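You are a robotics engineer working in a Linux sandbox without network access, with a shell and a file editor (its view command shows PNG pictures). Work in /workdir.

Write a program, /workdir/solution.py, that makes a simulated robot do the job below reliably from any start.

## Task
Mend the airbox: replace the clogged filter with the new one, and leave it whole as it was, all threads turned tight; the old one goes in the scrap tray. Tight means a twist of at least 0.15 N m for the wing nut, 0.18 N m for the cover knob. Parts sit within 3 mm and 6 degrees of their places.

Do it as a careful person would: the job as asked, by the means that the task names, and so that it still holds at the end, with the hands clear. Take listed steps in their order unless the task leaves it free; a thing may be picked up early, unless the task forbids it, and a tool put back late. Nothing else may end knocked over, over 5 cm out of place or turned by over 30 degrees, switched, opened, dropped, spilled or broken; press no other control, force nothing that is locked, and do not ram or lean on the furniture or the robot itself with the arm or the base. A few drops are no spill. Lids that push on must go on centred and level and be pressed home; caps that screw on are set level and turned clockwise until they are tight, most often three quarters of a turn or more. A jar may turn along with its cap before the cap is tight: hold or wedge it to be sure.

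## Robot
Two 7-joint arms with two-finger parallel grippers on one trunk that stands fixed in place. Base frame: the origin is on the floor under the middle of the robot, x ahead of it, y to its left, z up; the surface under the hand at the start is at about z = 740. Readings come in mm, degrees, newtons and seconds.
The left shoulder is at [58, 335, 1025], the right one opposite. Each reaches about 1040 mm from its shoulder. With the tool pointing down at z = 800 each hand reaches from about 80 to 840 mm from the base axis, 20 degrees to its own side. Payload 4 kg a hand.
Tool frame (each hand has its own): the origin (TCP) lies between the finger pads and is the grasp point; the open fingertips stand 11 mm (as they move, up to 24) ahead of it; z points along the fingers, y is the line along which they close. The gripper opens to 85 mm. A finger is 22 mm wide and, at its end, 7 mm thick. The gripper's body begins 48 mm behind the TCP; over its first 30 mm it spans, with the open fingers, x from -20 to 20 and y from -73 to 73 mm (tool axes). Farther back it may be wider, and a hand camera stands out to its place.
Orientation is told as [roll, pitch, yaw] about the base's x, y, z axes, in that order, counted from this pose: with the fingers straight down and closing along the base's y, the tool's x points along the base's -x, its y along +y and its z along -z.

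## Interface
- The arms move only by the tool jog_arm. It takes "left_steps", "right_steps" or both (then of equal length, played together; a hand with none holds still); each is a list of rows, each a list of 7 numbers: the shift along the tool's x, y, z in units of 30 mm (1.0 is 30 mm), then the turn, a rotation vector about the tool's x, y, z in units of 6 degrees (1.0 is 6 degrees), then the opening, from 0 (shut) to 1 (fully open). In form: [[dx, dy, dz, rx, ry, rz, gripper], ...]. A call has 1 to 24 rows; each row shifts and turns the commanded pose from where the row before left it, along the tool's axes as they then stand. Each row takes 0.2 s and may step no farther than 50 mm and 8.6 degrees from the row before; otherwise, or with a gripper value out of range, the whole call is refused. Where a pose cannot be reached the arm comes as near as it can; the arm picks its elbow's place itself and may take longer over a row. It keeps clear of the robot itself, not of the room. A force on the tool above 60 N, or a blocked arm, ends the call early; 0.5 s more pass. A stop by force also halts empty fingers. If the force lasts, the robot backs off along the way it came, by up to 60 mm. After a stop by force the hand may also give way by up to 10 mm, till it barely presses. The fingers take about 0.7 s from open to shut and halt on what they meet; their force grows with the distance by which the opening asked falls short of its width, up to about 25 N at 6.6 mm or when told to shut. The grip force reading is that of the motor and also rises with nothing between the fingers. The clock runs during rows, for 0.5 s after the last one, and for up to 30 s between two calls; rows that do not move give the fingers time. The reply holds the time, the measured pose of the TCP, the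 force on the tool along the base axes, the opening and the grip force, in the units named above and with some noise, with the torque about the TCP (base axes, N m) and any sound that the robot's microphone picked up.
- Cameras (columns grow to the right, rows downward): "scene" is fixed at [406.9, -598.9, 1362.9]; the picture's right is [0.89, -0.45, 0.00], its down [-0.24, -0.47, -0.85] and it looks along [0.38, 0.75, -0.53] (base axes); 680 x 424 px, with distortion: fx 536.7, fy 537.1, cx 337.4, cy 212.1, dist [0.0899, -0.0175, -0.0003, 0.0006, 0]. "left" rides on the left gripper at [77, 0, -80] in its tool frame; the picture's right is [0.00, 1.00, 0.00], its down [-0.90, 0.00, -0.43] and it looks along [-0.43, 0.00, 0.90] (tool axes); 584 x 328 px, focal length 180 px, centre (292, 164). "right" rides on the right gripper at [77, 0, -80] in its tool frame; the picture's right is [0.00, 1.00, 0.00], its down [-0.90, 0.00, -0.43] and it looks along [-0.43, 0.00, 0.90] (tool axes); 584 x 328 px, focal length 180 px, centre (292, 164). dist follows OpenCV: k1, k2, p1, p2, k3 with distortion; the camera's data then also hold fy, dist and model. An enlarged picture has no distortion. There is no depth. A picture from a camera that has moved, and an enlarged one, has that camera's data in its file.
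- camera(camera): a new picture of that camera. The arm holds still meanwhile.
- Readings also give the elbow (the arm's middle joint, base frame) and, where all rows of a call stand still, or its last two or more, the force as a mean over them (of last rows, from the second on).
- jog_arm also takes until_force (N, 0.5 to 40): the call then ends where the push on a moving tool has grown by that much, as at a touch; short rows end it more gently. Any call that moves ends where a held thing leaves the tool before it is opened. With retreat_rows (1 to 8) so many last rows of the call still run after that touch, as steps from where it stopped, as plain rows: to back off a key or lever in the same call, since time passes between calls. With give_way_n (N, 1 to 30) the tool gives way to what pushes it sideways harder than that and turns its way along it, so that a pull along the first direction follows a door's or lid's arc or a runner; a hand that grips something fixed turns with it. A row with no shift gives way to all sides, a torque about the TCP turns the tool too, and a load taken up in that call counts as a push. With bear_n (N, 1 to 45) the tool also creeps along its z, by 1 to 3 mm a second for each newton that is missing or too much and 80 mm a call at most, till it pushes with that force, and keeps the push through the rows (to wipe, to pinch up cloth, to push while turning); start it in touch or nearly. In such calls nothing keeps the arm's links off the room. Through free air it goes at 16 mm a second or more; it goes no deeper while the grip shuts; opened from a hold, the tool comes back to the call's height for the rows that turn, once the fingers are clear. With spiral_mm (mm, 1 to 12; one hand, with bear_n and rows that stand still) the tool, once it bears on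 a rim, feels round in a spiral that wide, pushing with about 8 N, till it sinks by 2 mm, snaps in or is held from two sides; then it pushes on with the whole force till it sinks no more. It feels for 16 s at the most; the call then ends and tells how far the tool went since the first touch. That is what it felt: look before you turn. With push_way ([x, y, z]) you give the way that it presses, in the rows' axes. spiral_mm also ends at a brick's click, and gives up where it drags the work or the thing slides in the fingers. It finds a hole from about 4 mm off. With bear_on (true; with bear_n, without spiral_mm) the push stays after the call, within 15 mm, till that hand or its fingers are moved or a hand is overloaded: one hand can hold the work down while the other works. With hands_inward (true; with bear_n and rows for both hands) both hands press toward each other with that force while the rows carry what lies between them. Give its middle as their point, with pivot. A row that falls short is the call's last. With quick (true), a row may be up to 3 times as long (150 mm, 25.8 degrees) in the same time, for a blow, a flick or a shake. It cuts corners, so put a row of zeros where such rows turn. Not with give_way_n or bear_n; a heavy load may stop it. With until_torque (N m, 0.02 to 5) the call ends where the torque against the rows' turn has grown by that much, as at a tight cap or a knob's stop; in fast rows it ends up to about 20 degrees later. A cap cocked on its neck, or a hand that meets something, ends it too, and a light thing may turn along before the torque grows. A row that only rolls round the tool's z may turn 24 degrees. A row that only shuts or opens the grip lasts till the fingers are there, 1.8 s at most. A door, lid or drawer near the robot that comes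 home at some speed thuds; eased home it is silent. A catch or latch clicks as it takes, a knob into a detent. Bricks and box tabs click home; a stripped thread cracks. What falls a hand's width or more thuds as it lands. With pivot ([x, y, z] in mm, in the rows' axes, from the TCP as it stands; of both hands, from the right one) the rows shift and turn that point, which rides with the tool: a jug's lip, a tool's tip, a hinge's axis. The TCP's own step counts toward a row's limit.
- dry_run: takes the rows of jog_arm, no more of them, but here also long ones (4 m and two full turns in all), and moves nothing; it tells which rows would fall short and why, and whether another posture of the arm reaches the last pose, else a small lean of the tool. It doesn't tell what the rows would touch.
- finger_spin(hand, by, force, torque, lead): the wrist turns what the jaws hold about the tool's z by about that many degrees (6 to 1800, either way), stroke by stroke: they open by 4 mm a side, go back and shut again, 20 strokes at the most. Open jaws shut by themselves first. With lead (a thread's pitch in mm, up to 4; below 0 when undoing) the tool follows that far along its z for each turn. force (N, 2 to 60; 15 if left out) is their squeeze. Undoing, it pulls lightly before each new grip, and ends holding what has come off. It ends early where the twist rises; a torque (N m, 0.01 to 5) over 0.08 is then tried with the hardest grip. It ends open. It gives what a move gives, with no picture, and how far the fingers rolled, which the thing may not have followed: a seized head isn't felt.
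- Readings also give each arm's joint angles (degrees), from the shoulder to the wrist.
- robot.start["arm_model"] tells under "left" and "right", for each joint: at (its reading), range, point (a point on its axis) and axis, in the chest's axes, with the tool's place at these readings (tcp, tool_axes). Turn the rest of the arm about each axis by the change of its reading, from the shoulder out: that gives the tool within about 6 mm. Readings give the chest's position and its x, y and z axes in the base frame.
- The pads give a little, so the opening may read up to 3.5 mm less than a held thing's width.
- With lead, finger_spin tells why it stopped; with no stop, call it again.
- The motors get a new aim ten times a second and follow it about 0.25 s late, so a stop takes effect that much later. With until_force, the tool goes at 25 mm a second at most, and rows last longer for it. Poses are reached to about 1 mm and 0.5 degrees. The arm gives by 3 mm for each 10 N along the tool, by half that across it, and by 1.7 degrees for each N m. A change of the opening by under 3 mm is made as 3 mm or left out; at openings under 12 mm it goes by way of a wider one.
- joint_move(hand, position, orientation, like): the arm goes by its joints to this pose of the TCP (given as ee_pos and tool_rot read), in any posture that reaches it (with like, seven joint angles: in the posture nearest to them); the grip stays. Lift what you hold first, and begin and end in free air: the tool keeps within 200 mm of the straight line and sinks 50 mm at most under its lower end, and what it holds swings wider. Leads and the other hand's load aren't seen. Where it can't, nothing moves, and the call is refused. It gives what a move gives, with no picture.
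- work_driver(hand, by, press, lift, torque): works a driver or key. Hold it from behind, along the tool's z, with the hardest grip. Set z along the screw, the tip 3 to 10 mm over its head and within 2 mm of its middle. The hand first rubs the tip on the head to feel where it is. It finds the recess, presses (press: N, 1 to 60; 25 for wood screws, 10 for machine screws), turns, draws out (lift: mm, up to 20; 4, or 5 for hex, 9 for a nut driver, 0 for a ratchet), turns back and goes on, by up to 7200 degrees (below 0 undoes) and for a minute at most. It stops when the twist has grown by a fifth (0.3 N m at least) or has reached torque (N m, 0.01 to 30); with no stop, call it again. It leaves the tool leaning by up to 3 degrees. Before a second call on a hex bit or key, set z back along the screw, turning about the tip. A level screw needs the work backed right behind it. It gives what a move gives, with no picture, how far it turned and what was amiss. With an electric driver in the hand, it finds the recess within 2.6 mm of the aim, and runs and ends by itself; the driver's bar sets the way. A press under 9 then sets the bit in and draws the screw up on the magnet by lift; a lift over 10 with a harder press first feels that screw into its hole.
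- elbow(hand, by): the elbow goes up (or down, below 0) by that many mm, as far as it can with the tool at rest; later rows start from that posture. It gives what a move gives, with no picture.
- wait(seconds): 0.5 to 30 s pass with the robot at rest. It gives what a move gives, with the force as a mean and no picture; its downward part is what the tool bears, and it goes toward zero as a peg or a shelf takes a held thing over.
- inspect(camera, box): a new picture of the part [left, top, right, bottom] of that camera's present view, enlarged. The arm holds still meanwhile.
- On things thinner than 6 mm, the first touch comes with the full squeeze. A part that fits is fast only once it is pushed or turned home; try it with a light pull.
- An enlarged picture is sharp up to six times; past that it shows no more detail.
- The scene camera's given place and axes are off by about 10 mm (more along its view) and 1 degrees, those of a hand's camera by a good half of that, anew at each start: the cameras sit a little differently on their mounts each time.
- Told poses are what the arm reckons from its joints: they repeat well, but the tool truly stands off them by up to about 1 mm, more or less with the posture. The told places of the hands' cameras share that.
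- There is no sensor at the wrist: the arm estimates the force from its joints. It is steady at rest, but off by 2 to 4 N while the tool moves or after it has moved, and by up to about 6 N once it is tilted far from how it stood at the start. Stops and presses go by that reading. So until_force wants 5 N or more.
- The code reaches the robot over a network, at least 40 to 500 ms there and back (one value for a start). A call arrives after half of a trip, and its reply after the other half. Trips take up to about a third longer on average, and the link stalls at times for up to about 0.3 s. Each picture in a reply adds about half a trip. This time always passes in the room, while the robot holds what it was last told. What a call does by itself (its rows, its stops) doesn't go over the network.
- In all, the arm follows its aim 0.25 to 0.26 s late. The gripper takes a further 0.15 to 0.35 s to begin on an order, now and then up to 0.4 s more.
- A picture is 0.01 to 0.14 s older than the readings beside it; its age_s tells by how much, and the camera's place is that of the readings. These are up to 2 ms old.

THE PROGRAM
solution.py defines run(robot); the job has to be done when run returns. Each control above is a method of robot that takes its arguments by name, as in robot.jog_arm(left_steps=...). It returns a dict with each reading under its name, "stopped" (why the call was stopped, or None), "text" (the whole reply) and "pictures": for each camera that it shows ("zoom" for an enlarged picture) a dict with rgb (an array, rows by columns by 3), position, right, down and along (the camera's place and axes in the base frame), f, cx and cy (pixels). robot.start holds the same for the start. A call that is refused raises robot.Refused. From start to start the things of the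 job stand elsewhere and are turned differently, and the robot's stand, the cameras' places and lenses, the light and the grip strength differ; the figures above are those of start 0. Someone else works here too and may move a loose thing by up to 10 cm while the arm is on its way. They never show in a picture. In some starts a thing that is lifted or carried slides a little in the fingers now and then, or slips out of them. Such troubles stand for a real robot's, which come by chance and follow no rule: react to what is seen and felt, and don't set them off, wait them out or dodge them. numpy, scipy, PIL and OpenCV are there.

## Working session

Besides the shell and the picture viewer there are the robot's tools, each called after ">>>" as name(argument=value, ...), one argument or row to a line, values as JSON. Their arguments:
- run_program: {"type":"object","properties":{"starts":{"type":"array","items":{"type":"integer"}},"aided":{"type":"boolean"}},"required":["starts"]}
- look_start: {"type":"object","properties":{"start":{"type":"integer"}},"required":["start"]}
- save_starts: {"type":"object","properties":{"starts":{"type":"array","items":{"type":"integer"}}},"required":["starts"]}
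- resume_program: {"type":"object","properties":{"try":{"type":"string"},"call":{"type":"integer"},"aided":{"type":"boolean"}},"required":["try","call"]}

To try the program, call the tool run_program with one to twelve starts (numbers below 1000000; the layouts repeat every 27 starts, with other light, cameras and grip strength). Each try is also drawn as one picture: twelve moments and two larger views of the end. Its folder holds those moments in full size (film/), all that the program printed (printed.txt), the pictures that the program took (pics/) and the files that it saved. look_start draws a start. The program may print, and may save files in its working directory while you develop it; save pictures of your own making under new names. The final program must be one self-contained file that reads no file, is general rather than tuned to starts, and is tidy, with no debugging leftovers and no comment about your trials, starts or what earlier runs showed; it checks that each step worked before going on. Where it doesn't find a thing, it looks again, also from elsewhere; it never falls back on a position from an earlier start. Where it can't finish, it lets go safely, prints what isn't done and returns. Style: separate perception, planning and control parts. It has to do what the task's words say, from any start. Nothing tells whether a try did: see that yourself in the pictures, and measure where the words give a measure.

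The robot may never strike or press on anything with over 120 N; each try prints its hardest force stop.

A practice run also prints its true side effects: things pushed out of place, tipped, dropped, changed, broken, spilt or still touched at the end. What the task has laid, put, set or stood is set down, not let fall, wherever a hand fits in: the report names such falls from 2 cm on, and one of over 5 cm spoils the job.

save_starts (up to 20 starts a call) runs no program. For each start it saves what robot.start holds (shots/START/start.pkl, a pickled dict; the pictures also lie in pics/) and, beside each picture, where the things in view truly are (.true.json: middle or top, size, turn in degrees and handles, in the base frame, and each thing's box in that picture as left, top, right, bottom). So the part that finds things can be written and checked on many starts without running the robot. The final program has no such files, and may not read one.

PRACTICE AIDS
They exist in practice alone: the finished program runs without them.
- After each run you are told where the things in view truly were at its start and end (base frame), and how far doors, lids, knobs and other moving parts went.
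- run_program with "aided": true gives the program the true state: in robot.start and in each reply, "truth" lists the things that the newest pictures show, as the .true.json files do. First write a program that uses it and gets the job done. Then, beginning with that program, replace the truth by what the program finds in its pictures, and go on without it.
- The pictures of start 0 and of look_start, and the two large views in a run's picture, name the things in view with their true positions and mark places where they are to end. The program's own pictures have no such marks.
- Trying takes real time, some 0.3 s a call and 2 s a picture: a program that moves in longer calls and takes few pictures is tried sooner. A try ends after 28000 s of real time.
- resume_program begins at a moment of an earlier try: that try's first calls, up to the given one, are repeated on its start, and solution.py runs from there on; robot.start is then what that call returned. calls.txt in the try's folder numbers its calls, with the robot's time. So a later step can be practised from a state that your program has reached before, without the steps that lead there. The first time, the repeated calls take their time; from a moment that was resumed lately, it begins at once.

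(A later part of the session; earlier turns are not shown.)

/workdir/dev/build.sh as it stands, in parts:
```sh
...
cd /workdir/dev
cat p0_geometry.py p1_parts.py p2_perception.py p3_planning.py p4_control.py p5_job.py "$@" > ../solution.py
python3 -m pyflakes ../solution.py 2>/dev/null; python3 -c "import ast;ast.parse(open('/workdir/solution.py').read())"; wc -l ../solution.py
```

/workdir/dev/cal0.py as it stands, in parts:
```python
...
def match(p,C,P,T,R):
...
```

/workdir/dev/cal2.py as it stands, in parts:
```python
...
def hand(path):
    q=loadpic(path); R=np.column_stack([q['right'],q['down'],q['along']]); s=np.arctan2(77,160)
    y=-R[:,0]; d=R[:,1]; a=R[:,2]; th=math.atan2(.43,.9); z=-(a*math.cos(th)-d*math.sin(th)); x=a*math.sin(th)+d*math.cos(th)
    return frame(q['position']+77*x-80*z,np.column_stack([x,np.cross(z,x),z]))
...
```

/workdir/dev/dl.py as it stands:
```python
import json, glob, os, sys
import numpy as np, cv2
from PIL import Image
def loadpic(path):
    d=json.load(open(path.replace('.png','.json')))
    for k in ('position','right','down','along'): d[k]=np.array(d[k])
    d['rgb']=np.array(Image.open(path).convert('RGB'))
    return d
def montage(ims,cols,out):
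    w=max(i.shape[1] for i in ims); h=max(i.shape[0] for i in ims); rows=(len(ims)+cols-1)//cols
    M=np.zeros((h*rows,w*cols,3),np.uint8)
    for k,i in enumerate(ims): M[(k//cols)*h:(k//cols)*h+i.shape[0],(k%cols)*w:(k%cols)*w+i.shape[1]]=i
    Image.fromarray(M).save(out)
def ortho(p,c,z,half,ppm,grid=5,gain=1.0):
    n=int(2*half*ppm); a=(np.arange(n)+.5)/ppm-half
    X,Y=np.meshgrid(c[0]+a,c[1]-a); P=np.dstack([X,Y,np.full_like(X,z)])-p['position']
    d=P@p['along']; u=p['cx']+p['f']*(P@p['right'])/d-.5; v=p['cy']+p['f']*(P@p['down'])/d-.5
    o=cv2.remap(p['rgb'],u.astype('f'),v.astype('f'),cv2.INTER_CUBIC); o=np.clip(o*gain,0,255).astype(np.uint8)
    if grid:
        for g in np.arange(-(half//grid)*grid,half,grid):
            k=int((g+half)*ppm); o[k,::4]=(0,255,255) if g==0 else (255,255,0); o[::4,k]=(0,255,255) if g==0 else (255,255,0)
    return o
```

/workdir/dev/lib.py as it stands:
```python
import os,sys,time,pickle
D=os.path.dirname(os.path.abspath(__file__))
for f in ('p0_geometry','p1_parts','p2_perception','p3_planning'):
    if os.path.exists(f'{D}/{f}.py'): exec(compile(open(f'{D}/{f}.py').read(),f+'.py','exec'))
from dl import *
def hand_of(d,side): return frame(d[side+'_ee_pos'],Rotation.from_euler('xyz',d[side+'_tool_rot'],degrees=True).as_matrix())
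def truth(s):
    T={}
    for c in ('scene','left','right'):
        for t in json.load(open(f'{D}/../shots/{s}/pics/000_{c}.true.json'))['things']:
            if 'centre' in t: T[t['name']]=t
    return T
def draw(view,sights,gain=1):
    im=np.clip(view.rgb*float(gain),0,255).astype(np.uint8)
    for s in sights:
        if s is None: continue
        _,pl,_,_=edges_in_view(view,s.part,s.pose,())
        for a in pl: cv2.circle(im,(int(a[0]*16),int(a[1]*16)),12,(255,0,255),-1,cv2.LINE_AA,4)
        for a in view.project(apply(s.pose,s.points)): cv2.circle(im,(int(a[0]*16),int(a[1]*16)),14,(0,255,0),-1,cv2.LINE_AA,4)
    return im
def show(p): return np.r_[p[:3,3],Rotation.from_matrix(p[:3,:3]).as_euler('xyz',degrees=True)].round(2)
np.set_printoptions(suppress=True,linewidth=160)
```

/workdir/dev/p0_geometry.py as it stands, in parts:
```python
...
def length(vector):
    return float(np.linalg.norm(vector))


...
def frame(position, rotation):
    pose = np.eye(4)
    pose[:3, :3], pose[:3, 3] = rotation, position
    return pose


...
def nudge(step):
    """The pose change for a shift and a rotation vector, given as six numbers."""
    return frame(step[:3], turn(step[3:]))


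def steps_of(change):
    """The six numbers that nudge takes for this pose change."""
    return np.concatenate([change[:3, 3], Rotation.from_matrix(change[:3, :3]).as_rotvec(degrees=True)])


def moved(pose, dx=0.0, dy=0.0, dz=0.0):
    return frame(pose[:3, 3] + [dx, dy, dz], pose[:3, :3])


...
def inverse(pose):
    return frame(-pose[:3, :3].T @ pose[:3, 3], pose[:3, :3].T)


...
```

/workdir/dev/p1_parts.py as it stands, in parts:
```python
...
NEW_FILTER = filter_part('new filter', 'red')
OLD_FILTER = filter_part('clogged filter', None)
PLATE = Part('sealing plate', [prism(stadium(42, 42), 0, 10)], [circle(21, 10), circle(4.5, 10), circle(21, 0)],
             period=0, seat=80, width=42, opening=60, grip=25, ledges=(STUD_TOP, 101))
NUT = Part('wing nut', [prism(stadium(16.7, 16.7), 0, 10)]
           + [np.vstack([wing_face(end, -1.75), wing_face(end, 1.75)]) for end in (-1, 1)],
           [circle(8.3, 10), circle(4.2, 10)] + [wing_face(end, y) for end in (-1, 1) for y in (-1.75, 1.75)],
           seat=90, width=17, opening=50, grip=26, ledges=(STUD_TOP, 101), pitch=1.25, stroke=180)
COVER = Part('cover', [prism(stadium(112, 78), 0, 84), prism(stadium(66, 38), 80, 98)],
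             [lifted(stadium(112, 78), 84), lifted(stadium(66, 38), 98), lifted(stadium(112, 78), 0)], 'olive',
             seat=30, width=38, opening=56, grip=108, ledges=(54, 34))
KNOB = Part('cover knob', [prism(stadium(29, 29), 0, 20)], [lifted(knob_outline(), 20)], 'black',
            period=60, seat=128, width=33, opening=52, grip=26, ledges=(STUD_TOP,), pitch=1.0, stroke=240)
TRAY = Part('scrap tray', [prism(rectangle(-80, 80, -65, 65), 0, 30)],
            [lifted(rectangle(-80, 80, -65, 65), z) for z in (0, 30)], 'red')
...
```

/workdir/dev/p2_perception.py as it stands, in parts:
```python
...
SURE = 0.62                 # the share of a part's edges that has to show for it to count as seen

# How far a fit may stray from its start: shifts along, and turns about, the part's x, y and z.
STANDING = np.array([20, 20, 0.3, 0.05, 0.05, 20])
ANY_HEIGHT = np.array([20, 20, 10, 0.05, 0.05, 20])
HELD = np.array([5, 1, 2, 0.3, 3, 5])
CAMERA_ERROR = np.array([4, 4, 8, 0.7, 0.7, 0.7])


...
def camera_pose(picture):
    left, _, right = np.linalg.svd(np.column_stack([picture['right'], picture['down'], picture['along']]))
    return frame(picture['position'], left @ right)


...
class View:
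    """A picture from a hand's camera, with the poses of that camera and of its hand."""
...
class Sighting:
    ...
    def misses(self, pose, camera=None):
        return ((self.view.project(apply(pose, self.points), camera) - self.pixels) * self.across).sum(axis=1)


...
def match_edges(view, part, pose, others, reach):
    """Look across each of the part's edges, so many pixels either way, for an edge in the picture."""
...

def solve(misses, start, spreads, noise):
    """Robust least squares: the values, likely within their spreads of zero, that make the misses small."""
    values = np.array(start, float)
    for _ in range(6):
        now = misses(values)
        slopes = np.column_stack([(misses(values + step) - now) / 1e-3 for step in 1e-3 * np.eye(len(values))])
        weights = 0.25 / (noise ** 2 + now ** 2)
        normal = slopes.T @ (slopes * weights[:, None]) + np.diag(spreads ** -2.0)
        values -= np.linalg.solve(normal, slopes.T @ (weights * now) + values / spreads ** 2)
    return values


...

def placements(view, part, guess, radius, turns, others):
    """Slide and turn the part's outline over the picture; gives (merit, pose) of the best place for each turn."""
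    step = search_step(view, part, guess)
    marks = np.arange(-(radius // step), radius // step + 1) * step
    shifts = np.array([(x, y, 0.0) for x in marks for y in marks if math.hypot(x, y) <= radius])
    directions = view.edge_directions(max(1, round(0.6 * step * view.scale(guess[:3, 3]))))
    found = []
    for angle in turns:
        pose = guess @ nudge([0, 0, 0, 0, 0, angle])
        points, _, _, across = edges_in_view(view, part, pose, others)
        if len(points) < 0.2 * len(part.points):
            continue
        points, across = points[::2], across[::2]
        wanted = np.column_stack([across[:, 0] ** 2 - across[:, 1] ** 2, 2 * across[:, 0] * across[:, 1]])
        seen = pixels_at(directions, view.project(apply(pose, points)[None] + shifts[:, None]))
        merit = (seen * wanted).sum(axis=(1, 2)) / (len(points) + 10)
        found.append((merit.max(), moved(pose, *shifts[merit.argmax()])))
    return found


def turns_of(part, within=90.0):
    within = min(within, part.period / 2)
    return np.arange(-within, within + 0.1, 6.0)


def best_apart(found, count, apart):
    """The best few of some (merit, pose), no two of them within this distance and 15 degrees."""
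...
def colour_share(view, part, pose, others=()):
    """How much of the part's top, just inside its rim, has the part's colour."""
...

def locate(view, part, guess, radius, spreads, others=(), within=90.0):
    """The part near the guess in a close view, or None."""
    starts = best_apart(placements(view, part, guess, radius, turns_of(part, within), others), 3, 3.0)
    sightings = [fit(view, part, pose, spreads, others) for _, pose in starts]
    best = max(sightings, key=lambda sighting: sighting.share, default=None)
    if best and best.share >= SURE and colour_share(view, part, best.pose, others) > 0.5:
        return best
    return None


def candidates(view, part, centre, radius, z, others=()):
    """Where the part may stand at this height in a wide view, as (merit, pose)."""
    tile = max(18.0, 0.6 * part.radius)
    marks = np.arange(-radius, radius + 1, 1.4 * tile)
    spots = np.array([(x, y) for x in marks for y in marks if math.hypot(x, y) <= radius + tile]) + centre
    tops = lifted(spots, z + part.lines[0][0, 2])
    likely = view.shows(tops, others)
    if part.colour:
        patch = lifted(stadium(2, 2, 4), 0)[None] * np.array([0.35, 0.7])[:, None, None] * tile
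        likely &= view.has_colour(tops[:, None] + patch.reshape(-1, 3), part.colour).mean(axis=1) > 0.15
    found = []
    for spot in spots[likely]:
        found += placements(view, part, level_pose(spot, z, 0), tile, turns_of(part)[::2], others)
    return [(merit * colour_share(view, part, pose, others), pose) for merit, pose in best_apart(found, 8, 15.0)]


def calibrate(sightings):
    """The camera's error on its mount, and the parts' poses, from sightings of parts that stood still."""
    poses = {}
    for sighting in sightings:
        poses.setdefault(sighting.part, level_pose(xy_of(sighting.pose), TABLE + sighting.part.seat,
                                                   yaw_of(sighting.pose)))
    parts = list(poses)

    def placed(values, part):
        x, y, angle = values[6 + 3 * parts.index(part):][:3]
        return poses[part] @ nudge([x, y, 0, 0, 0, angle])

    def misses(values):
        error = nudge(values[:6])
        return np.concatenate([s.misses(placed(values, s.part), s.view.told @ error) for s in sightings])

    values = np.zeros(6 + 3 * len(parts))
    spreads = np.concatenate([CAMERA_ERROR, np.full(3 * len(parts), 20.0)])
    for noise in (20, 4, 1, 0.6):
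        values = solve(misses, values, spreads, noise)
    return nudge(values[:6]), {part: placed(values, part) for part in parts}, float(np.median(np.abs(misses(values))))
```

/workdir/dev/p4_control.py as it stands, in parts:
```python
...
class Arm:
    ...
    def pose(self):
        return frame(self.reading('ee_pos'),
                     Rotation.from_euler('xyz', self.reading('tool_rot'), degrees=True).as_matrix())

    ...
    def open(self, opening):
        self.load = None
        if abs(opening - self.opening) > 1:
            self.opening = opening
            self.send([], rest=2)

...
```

```bash
cd /workdir/dev; python3 - <<'EOF'
import re
s=open('p2_perception.py').read()
s=s.replace('''# How far a fit may stray from its start: shifts along, and turns about, the part's x, y and z.
STANDING = np.array([20, 20, 0.3, 0.05, 0.05, 20])
ANY_HEIGHT = np.array([20, 20, 10, 0.05, 0.05, 20])
HELD = np.array([5, 1, 2, 0.3, 3, 5])
CAMERA_ERROR = np.array([4, 4, 8, 0.7, 0.7, 0.7])
''','''# How far a part is likely to be from where it is expected: shifts along, and turns about, its x, y and z.
STANDING = np.array([50, 50, 0.2, 0.01, 0.01, 90])
ANY_HEIGHT = np.array([50, 50, 10, 0.01, 0.01, 90])
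HELD = np.array([1.5, 0.1, 0.5, 0.05, 0.7, 0.3])
CAMERA_ERROR = np.array([4, 4, 8, 0.7, 0.7, 0.7])
''')
old=s[s.index('def solve('):s.index('def placements(')]
new='''def solve(misses, start, spreads, noise, worth):
    """Robust least squares: the values, most likely within their spreads of zero, that make the misses small.

    The misses along an edge share their errors, so all of them together count for no more than their worth.
    """
    values = np.array(start, float)
    for _ in range(6):
        now = misses(values)
        slopes = np.column_stack([(misses(values + step) - now) / 1e-3 for step in 1e-3 * np.eye(len(values))])
        weights = worth / len(now) / (1 + (now / noise) ** 2)
        doubts = 1 / (spreads ** 2 + values ** 2 / 3)
        normal = slopes.T @ (slopes * weights[:, None]) + np.diag(doubts)
        values -= np.linalg.solve(normal, slopes.T @ (weights * now) + doubts * values)
    return values


def search_step(view, part, pose):
    return max(part.radius / 20, 1.2 / view.scale(pose[:3, 3]))


def fit(view, part, guess, start, spreads, others=()):
    """Draw the part's edges onto those of the picture, from a start that is nearly right."""
    scale = view.scale(start[:3, 3])
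    step = search_step(view, part, start) * scale
    worth = 12 / max(0.5, 0.12 * scale) ** 2
    values = steps_of(inverse(guess) @ start)
    for reach in (2.5 * step, 1.6 * step, step, 0.6 * step, 0):
        reach = max(round(reach), 2)
        sighting = match_edges(view, part, guess @ nudge(values), others, reach)
        if len(sighting.points) < 12:
            return sighting
        values = solve(lambda v: sighting.misses(guess @ nudge(v)), values, spreads, max(0.5, reach / 5), worth)
    return match_edges(view, part, guess @ nudge(values), others, 2)


'''
s=s.replace(old,new)
old=s[s.index('def locate('):s.index('def candidates(')]
new='''def fits_near(view, part, guess, radius, spreads, others, within):
    """The likeliest poses of the part near the guess, the best first."""
    found = []
    for dz in (0, -7, 7) if spreads[2] > 0.3 else (0,):
        found += best_apart(placements(view, part, moved(guess, dz=dz), radius, turns_of(part, within), others), 2, 3.0)
    sightings = [fit(view, part, guess, start, spreads, others) for _, start in found]
    return sorted(sightings, key=lambda sighting: -sighting.share)


def locate(view, part, guess, radius, spreads, others=(), within=90.0):
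    """The part near the guess in a close view, or None."""
    for sighting in fits_near(view, part, guess, radius, spreads, others, within)[:1]:
        if sighting.share >= SURE and colour_share(view, part, sighting.pose, others) > 0.5:
            return sighting
    return None


'''
s=s.replace(old,new)
s=s.replace("values = solve(misses, values, spreads, noise)\n","values = solve(misses, values, spreads, noise, 100 * len(sightings))\n")
open('p2_perception.py','w').write(s)
EOF
cat > refit.py <<'EOF'
"""refit.py RUN [filter]: fit the saved looks of a run again with the present code."""
from lib import *
import glob
PARTS={p.name:p for p in (NEW_FILTER,OLD_FILTER,PLATE,NUT,COVER,KNOB,TRAY)}
def load(f):
    d=pickle.load(open(f,'rb'))
    v=View.__new__(View); v.rgb=cv2.imdecode(d['jpg'],1)
    for k in ('focal','centre','told','camera','hand','table','fingers'): setattr(v,k,d[k])
    v.directions={}
    return d,v,PARTS[d['part']]
if __name__=='__main__':
  for f in sorted(glob.glob(f'/workdir/runs/{sys.argv[1]}*/loc*.pkl')):
    d,v,p=load(f)
    if len(sys.argv)>2 and sys.argv[2] not in p.name: continue
    held=d['spreads'][0]<10
    sp=HELD.copy() if held else ANY_HEIGHT
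    if held and p is NUT: sp[5]=20
    t=time.time(); F=fits_near(v,p,d['guess'],d['radius'],sp,d['others'],35 if held and p is NUT else d['within']); t=time.time()-t
    b=F[0]; T=d['truth']
    print(f[-11:-4],p.name[:8],'%.1fs'%t,[round(s.share,2) for s in F[:4]],show(b.pose).tolist(),('H',show(inverse(v.hand)@b.pose).tolist()) if held else '',T and (T['centre'][:2],T['foot_top_z'][0],T['yaw']))
EOF
python3 refit.py 015 | sed 's/, /,/g'
```

```text
/loc004 cover 0.2s [0.85,0.84,0.84,0.59] [597.78,51.97,780.98,-0.0,0.0,89.85]  ([600.0,50.0],770.0,-90.0)
/loc005 new filt 0.2s [0.95,0.95,0.95,0.95] [678.36,-109.22,752.32,0.0,-0.0,-61.48]  ([681.0,-111.0],740.0,-61.0)
/loc006 scrap tr 0.2s [0.99,0.99,0.98,0.98] [717.97,248.56,738.77,0.0,0.0,-75.83]  ([710.0,248.0],740.0,-75.0)
/loc013 cover 0.2s [0.91,0.9,0.9,0.5] [596.85,50.18,779.96,0.0,0.0,-90.59]  ([600.0,50.0],770.0,-90.0)
loc013k cover kn 0.1s [0.76,0.75,0.32,0.3] [596.93,50.27,877.14,0.05,0.03,-90.29]  ([600.0,50.0],868.0,-90.0)
/loc017 cover 0.1s [0.9,0.63,0.53,0.47] [598.84,46.74,780.06,-0.0,0.0,-89.98]  ([600.0,50.0],770.0,-90.0)
/loc021 cover 0.2s [0.94,0.94,0.62,0.33] [602.56,47.48,780.08,-0.0,-0.0,-90.32]  ([600.0,50.0],770.0,-90.0)
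loc021k cover kn 0.1s [0.85,0.85,0.85,0.26] [602.77,47.47,877.8,-0.03,-0.0,-90.21]  ([600.0,50.0],868.0,-90.0)
/loc025 cover 0.1s [0.9,0.9,0.5,0.48] [603.01,51.5,780.08,0.0,-0.0,-90.64]  ([600.0,50.0],770.0,-90.0)
loc025k cover kn 0.1s [0.78,0.77,0.31,0.31] [603.04,51.35,877.16,-0.0,-0.03,-90.39]  ([600.0,50.0],868.0,-90.0)
/loc029 cover 0.1s [0.88,0.87,0.55,0.53] [600.38,46.54,780.21,-0.0,0.0,-90.05]  ([600.0,50.0],770.0,-90.0)
loc029k cover kn 0.1s [0.89,0.89,0.89,0.26] [600.54,46.38,877.88,-0.04,0.01,-90.31]  ([600.0,50.0],868.0,-90.0)
loc032k cover kn 0.2s [0.77,0.77,0.54,0.27] [600.0,50.1,867.58,0.0,-0.0,-89.9]  ([600.0,50.0],868.0,-90.0)
loc096k cover kn 0.1s [0.61,0.48,0.46,0.41] [600.9,49.39,887.32,0.12,-0.05,-87.87] ('H',[0.58,-0.0,-26.22,0.0,0.05,-0.0]) ([601.0,50.0],888.0,-88.0)
/loc106 cover 0.2s [0.96,0.95,0.84,0.56] [600.22,49.71,770.18,-0.0,0.0,-89.82]  ([600.0,50.0],770.0,-90.0)
/loc112 cover 0.1s [0.95,0.95,0.95,0.64] [600.48,49.28,887.14,0.12,-0.03,-89.83] ('H',[0.23,-0.0,-108.73,-0.01,-0.22,-180.0]) ([600.0,50.0],887.0,-90.0)
/loc121 wing nut 0.3s [0.89,0.89,0.89,0.39] [600.77,49.59,830.93,-0.0,-0.0,-89.77]  ([600.0,50.0],830.0,-90.0)
/loc215 wing nut 0.2s [0.88,0.87,0.87,0.53] [600.69,50.8,887.88,0.51,-0.07,-140.28] ('H',[-0.64,-0.07,-26.07,-0.03,0.15,-22.53]) ([600.0,50.0],887.0,39.0)
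/loc225 sealing  0.1s [0.98,0.98,0.98] [600.02,49.35,820.75,-0.0,0.0,-88.25]  ([600.0,50.0],820.0,-90.0)
/loc233 sealing  0.1s [0.95,0.95,0.95] [599.39,49.69,887.49,0.02,-0.12,151.33] ('H',[1.13,-0.03,-25.6,0.0,0.1,0.01]) ([599.0,50.0],887.0,-90.0)
/loc241 scrap tr 0.2s [0.94,0.94,0.94,0.94] [708.76,249.6,730.06,0.0,0.0,-75.37]  ([710.0,248.0],740.0,-75.0)
/loc244 clogged  0.2s [0.94,0.94,0.94,0.94] [599.76,49.43,769.99,-0.0,-0.0,-89.79]  ([600.0,50.0],770.0,-90.0)
/loc255 clogged  0.1s [0.95,0.95,0.95,0.93] [600.39,50.17,887.43,-0.01,-0.06,-89.39] ('H',[0.39,-0.03,-65.16,-0.0,-0.13,-179.93]) ([600.0,50.0],888.0,-90.0)
/loc265 new filt 0.3s [0.94,0.94,0.94,0.94] [688.95,-112.79,743.54,-0.0,-0.0,-60.63]  ([681.0,-111.0],740.0,-61.0)
/loc274 new filt 0.1s [0.95,0.9,0.69,0.63] [693.22,-108.44,767.45,-0.01,0.41,-60.59] ('H',[2.27,-6.96,-63.16,-0.0,0.31,-179.85]) ([686.0,-108.0],764.0,-61.0)
/loc281 new filt 0.3s [0.3,0.3,0.29,0.26] [597.5,-120.07,745.73,0.0,-0.0,52.07]  ([616.0,-119.0],740.0,-28.0)
/loc283 new filt 0.3s [0.96,0.96,0.96,0.96] [620.96,-114.06,744.06,-0.0,-0.0,-27.35]  ([616.0,-119.0],740.0,-28.0)
/loc285 new filt 0.3s [0.94,0.94,0.94,0.94] [622.33,-115.9,743.65,0.0,-0.0,-27.23]  ([616.0,-119.0],740.0,-28.0)
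/loc294 new filt 0.1s [0.93,0.83,0.83,0.83] [623.89,-109.96,768.46,0.02,0.42,-27.14] ('H',[2.0,-6.95,-62.05,-0.0,0.32,-179.86]) ([619.0,-114.0],765.0,-27.0)
/loc304 new filt 0.3s [0.99,0.99,0.99,0.98] [495.59,-138.15,739.7,0.0,0.0,25.82]  ([496.0,-138.0],740.0,26.0)
/loc315 new filt 0.1s [0.95,0.95,0.95,0.95] [495.64,-138.49,765.06,-0.12,0.2,26.03] ('H',[1.81,-0.02,-64.65,-0.0,0.33,179.94]) ([496.0,-138.0],765.0,26.0)
/loc318 new filt 0.1s [0.94,0.94,0.94,0.94] [600.1,49.1,887.51,-0.28,-0.07,-89.84] ('H',[1.52,-0.12,-64.57,0.07,0.09,179.78]) ([600.0,49.0],887.0,-90.0)
/loc331 new filt 0.2s [0.96,0.96,0.96,0.58] [600.01,49.01,770.15,-0.0,-0.0,-89.69]  ([600.0,49.0],770.0,-90.0)
/loc334 sealing  0.1s [0.97,0.97,0.97] [540.48,304.68,740.31,0.0,-0.0,177.61]  ([540.0,305.0],740.0,-65.0)
/loc343 sealing  0.1s [0.96,0.95,0.95] [540.23,304.93,764.69,0.0,-0.25,177.39] ('H',[1.18,-0.01,-24.93,0.0,-0.53,0.01]) ([540.0,305.0],765.0,-65.0)
/loc346 sealing  0.1s [0.97,0.97,0.97] [601.21,48.8,888.29,0.42,0.13,150.33] ('H',[1.31,-0.02,-25.04,0.05,-0.59,0.24]) ([601.0,49.0],888.0,-92.0)
/loc366 sealing  0.1s [0.97,0.97,0.97] [600.81,49.07,820.42,0.0,-0.0,149.86]  ([601.0,50.0],820.0,-92.0)
/loc370 wing nut 0.5s [0.85,0.85,0.85,0.46] [464.38,49.1,741.87,0.0,0.0,77.39]  ([464.0,50.0],740.0,-103.0)
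/loc376 wing nut 0.2s [0.93,0.93,0.92,0.5] [465.21,49.28,765.4,0.05,-0.14,77.19] ('H',[0.45,-0.01,-25.42,0.0,-0.05,-0.29]) ([465.0,50.0],765.0,-103.0)
/loc382 wing nut 0.5s [0.91,0.91,0.91,0.46] [491.99,50.55,741.37,0.0,0.0,71.13]  ([492.0,52.0],740.0,-109.0)
/loc393 wing nut 0.2s [0.95,0.94,0.94,0.47] [492.48,50.79,764.89,-0.02,-0.18,70.84] ('H',[0.83,-0.07,-25.81,0.0,-0.04,-0.59]) ([493.0,51.0],765.0,-109.0)
/loc396 wing nut 0.2s [0.88,0.88,0.88,0.53] [601.09,49.28,888.18,0.15,-0.28,-119.86] ('H',[0.18,-0.09,-25.12,0.26,0.25,-0.55]) ([601.0,49.0],887.0,60.0)
/loc463 wing nut 0.3s [0.89,0.89,0.89,0.35] [600.48,50.12,834.38,0.0,0.0,161.02]  ([600.0,50.0],834.0,-19.0)
```

```bash
cd /workdir/dev; cat > /tmp/a.py <<'EOF'
import sys; sys.path.insert(0,'/workdir/dev')
from refit import *
import re,ast
L={}
for l in open('/workdir/runs/015_start0/printed.txt'):
    m=re.match(r'#(\d+) t\d+ (.) .* -> (\[.*?\]) (\[.*?\])',l)
    if m: L[int(m[1])]=(m[2],frame(ast.literal_eval(m[3]),Rotation.from_euler('xyz',ast.literal_eval(m[4]),degrees=True).as_matrix()))
D=[]
for f in sorted(glob.glob('/workdir/runs/015*/loc*.pkl')):
    d,v,p=load(f); n=d['n']
    k=n-1 if n-1 in L else n-2
    if k in L and L[k][0]=='l' and length(L[k][1][:3,3]-v.hand[:3,3])<5:
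        D.append(show(inverse(L[k][1])@v.hand)); print(n,D[-1],show(L[k][1])[5])
print(np.mean(D,0),np.std(D,0)); print(show(inverse(v.hand)@v.told))
for s in (0,1,2,3):
    d=pickle.load(open(f'/workdir/shots/{s}/start.pkl','rb'))
    for side in ('left','right'): print(s,side,show(inverse(hand_of(d,side))@camera_pose(d['pictures'][side])))
EOF
python3 /tmp/a.py
```

```text
13 [-0.24 -0.51  0.16  0.07 -0.05  0.01] 42.4
13 [-0.24 -0.51  0.16  0.07 -0.05  0.01] 42.4
17 [-0.86 -0.48 -0.03  0.09 -0.03  0.01] 112.2
21 [-0.88  0.35 -0.07 -0.04 -0.15 -0.  ] -172.9
21 [-0.88  0.35 -0.07 -0.04 -0.15 -0.  ] -172.9
25 [-0.24  0.53  0.02 -0.05 -0.04  0.05] -98.1
25 [-0.24  0.53  0.02 -0.05 -0.04  0.05] -98.1
29 [-0.58  0.08  0.15  0.   -0.17  0.04] 152.7
29 [-0.58  0.08  0.15  0.   -0.17  0.04] 152.7
32 [-1.04 -0.61 -0.01  0.   -0.17  0.  ] 152.2
96 [-0.21  0.13 -0.36 -0.08 -0.1   0.04] -87.9
106 [-0.97  0.21  0.1   0.17 -0.05  0.02] 152.3
112 [-0.92 -0.65 -0.14  0.08 -0.1   0.06] 90.1
121 [-0.76 -0.1  -0.51  0.04 -0.07  0.06] 150.3
215 [-0.23  0.31 -0.35 -0.09 -0.11  0.05] -117.8
225 [-0.89  0.39  0.31  0.06 -0.03 -0.05] 152.3
233 [-0.77  0.05 -0.21  0.02 -0.11  0.02] 151.3
241 [-1.05 -0.47  0.05 -0.03 -0.01  0.09] 104.0
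244 [-1.21 -0.11 -0.3   0.16 -0.22 -0.15] 152.5
255 [-0.41 -0.57 -0.51  0.11 -0.07  0.04] 90.5
304 [-0.66  0.22 -0.11 -0.07 -0.14  0.03] -154.3
315 [-0.63  0.27 -0.28  0.01 -0.16 -0.01] -153.9
318 [-0.43 -0.29 -0.02  0.06 -0.14  0.08] 90.3
331 [-0.24 -0.73 -0.45  0.07 -0.06  0.03] 90.4
334 [-1.21  0.26  0.25 -0.01 -0.14  0.05] 177.5
343 [-0.69  0.1   0.02 -0.   -0.12  0.09] 177.3
346 [-1.29 -0.07  1.14  0.27  0.22 -0.01] 150.1
366 [-1.2   0.05  0.79  0.06  0.14  0.02] 149.9
370 [-0.45 -0.4  -0.38  0.02 -0.09  0.1 ] 100.4
376 [-0.81 -0.51 -0.28  0.05  0.01  0.08] 77.4
382 [-0.37  0.09 -0.26  0.04 -0.05  0.03] 119.9
393 [-0.46 -0.6  -0.2   0.07 -0.05  0.03] 71.4
396 [-0.33  0.63 -0.7  -0.11 -0.12  0.08] -119.4
463 [-1.23  0.16  0.13 -0.03 -0.15  0.01] -143.6
[-0.68235294 -0.05352941 -0.05264706  0.02705882 -0.08058824  0.02941176] [0.34181229 0.39036094 0.3500194  0.07816007 0.08512763 0.04537045]
[-76.4    0.1   80.4  154.58  -0.01  89.98]
0 left [-76.5    0.1   80.4  154.58  -0.02  89.97]
0 right [-76.66  -0.6   80.13 154.6   -0.03  89.98]
1 left [-76.1    0.    80.2  154.53  -0.01  89.85]
1 right [-76.6   -0.7   80.7  154.53  -0.01  89.87]
2 left [-77.36   0.56  80.24 154.5    0.04  89.98]
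2 right [-76.86   0.81  80.33 154.51   0.06  90.02]
3 left [-76.96  -0.4   80.23 154.56   0.09  90.07]
3 right [-77.26  -0.62  80.34 154.54   0.04  90.05]
```

```bash
cd /workdir/dev; cat > /tmp/a.py <<'EOF'
import sys; sys.path.insert(0,'/workdir/dev')
from lib import *
import glob
R={'left':[],'right':[]};F=[]
for f in glob.glob('/workdir/shots/*/start.pkl'):
    d=pickle.load(open(f,'rb'))
    for side in R:
        R[side].append(np.r_[(inverse(hand_of(d,side))@camera_pose(d['pictures'][side]))[:3,3],Rotation.from_matrix((inverse(hand_of(d,side))@camera_pose(d['pictures'][side]))[:3,:3]).as_euler('xyz',degrees=True)]); F.append([d['pictures'][side][k] for k in ('f','cx','cy')]+d['chest position'])
for s in R: print(s,np.mean(R[s],0).round(3),np.std(R[s],0).round(3),len(R[s]))
print(np.corrcoef(np.array(R['left'])[:,:3].T,np.array(R['right'])[:,:3].T).round(2)[:3,3:])
print(np.mean(F,0),np.std(F,0))
print(d['pictures']['left'].keys(),{k:v for k,v in d['pictures']['left'].items() if k!='rgb'})
EOF
python3 /tmp/a.py
```

```text
left [-76.91   -0.014  80.16  154.518   0.018  90.009] [0.422 0.42  0.187 0.069 0.055 0.064] 37
right [-76.914  -0.02   80.263 154.511   0.019  89.995] [0.567 0.489 0.556 0.063 0.057 0.053] 37
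[[ 0.31 -0.7   0.23]
 [ 0.68  0.62 -0.2 ]
 [ 0.12 -0.    0.21]]
[ 180.3         292.          164.           -0.01891892   -0.02432432 1024.7972973 ] [0.         0.         0.         0.11587001 0.10502356 0.12189159]
dict_keys(['position', 'right', 'down', 'along', 'f', 'cx', 'cy', 'age_s', 'rgb']) {'position': array([ 370.9,  104.3, 1182.8]), 'right': array([-0.0013,  1.    , -0.0001]), 'down': array([0.9021, 0.0013, 0.4315]), 'along': array([ 0.4315,  0.0004, -0.9021]), 'f': 180.3, 'cx': 292.0, 'cy': 164.0, 'age_s': 0.051}
```

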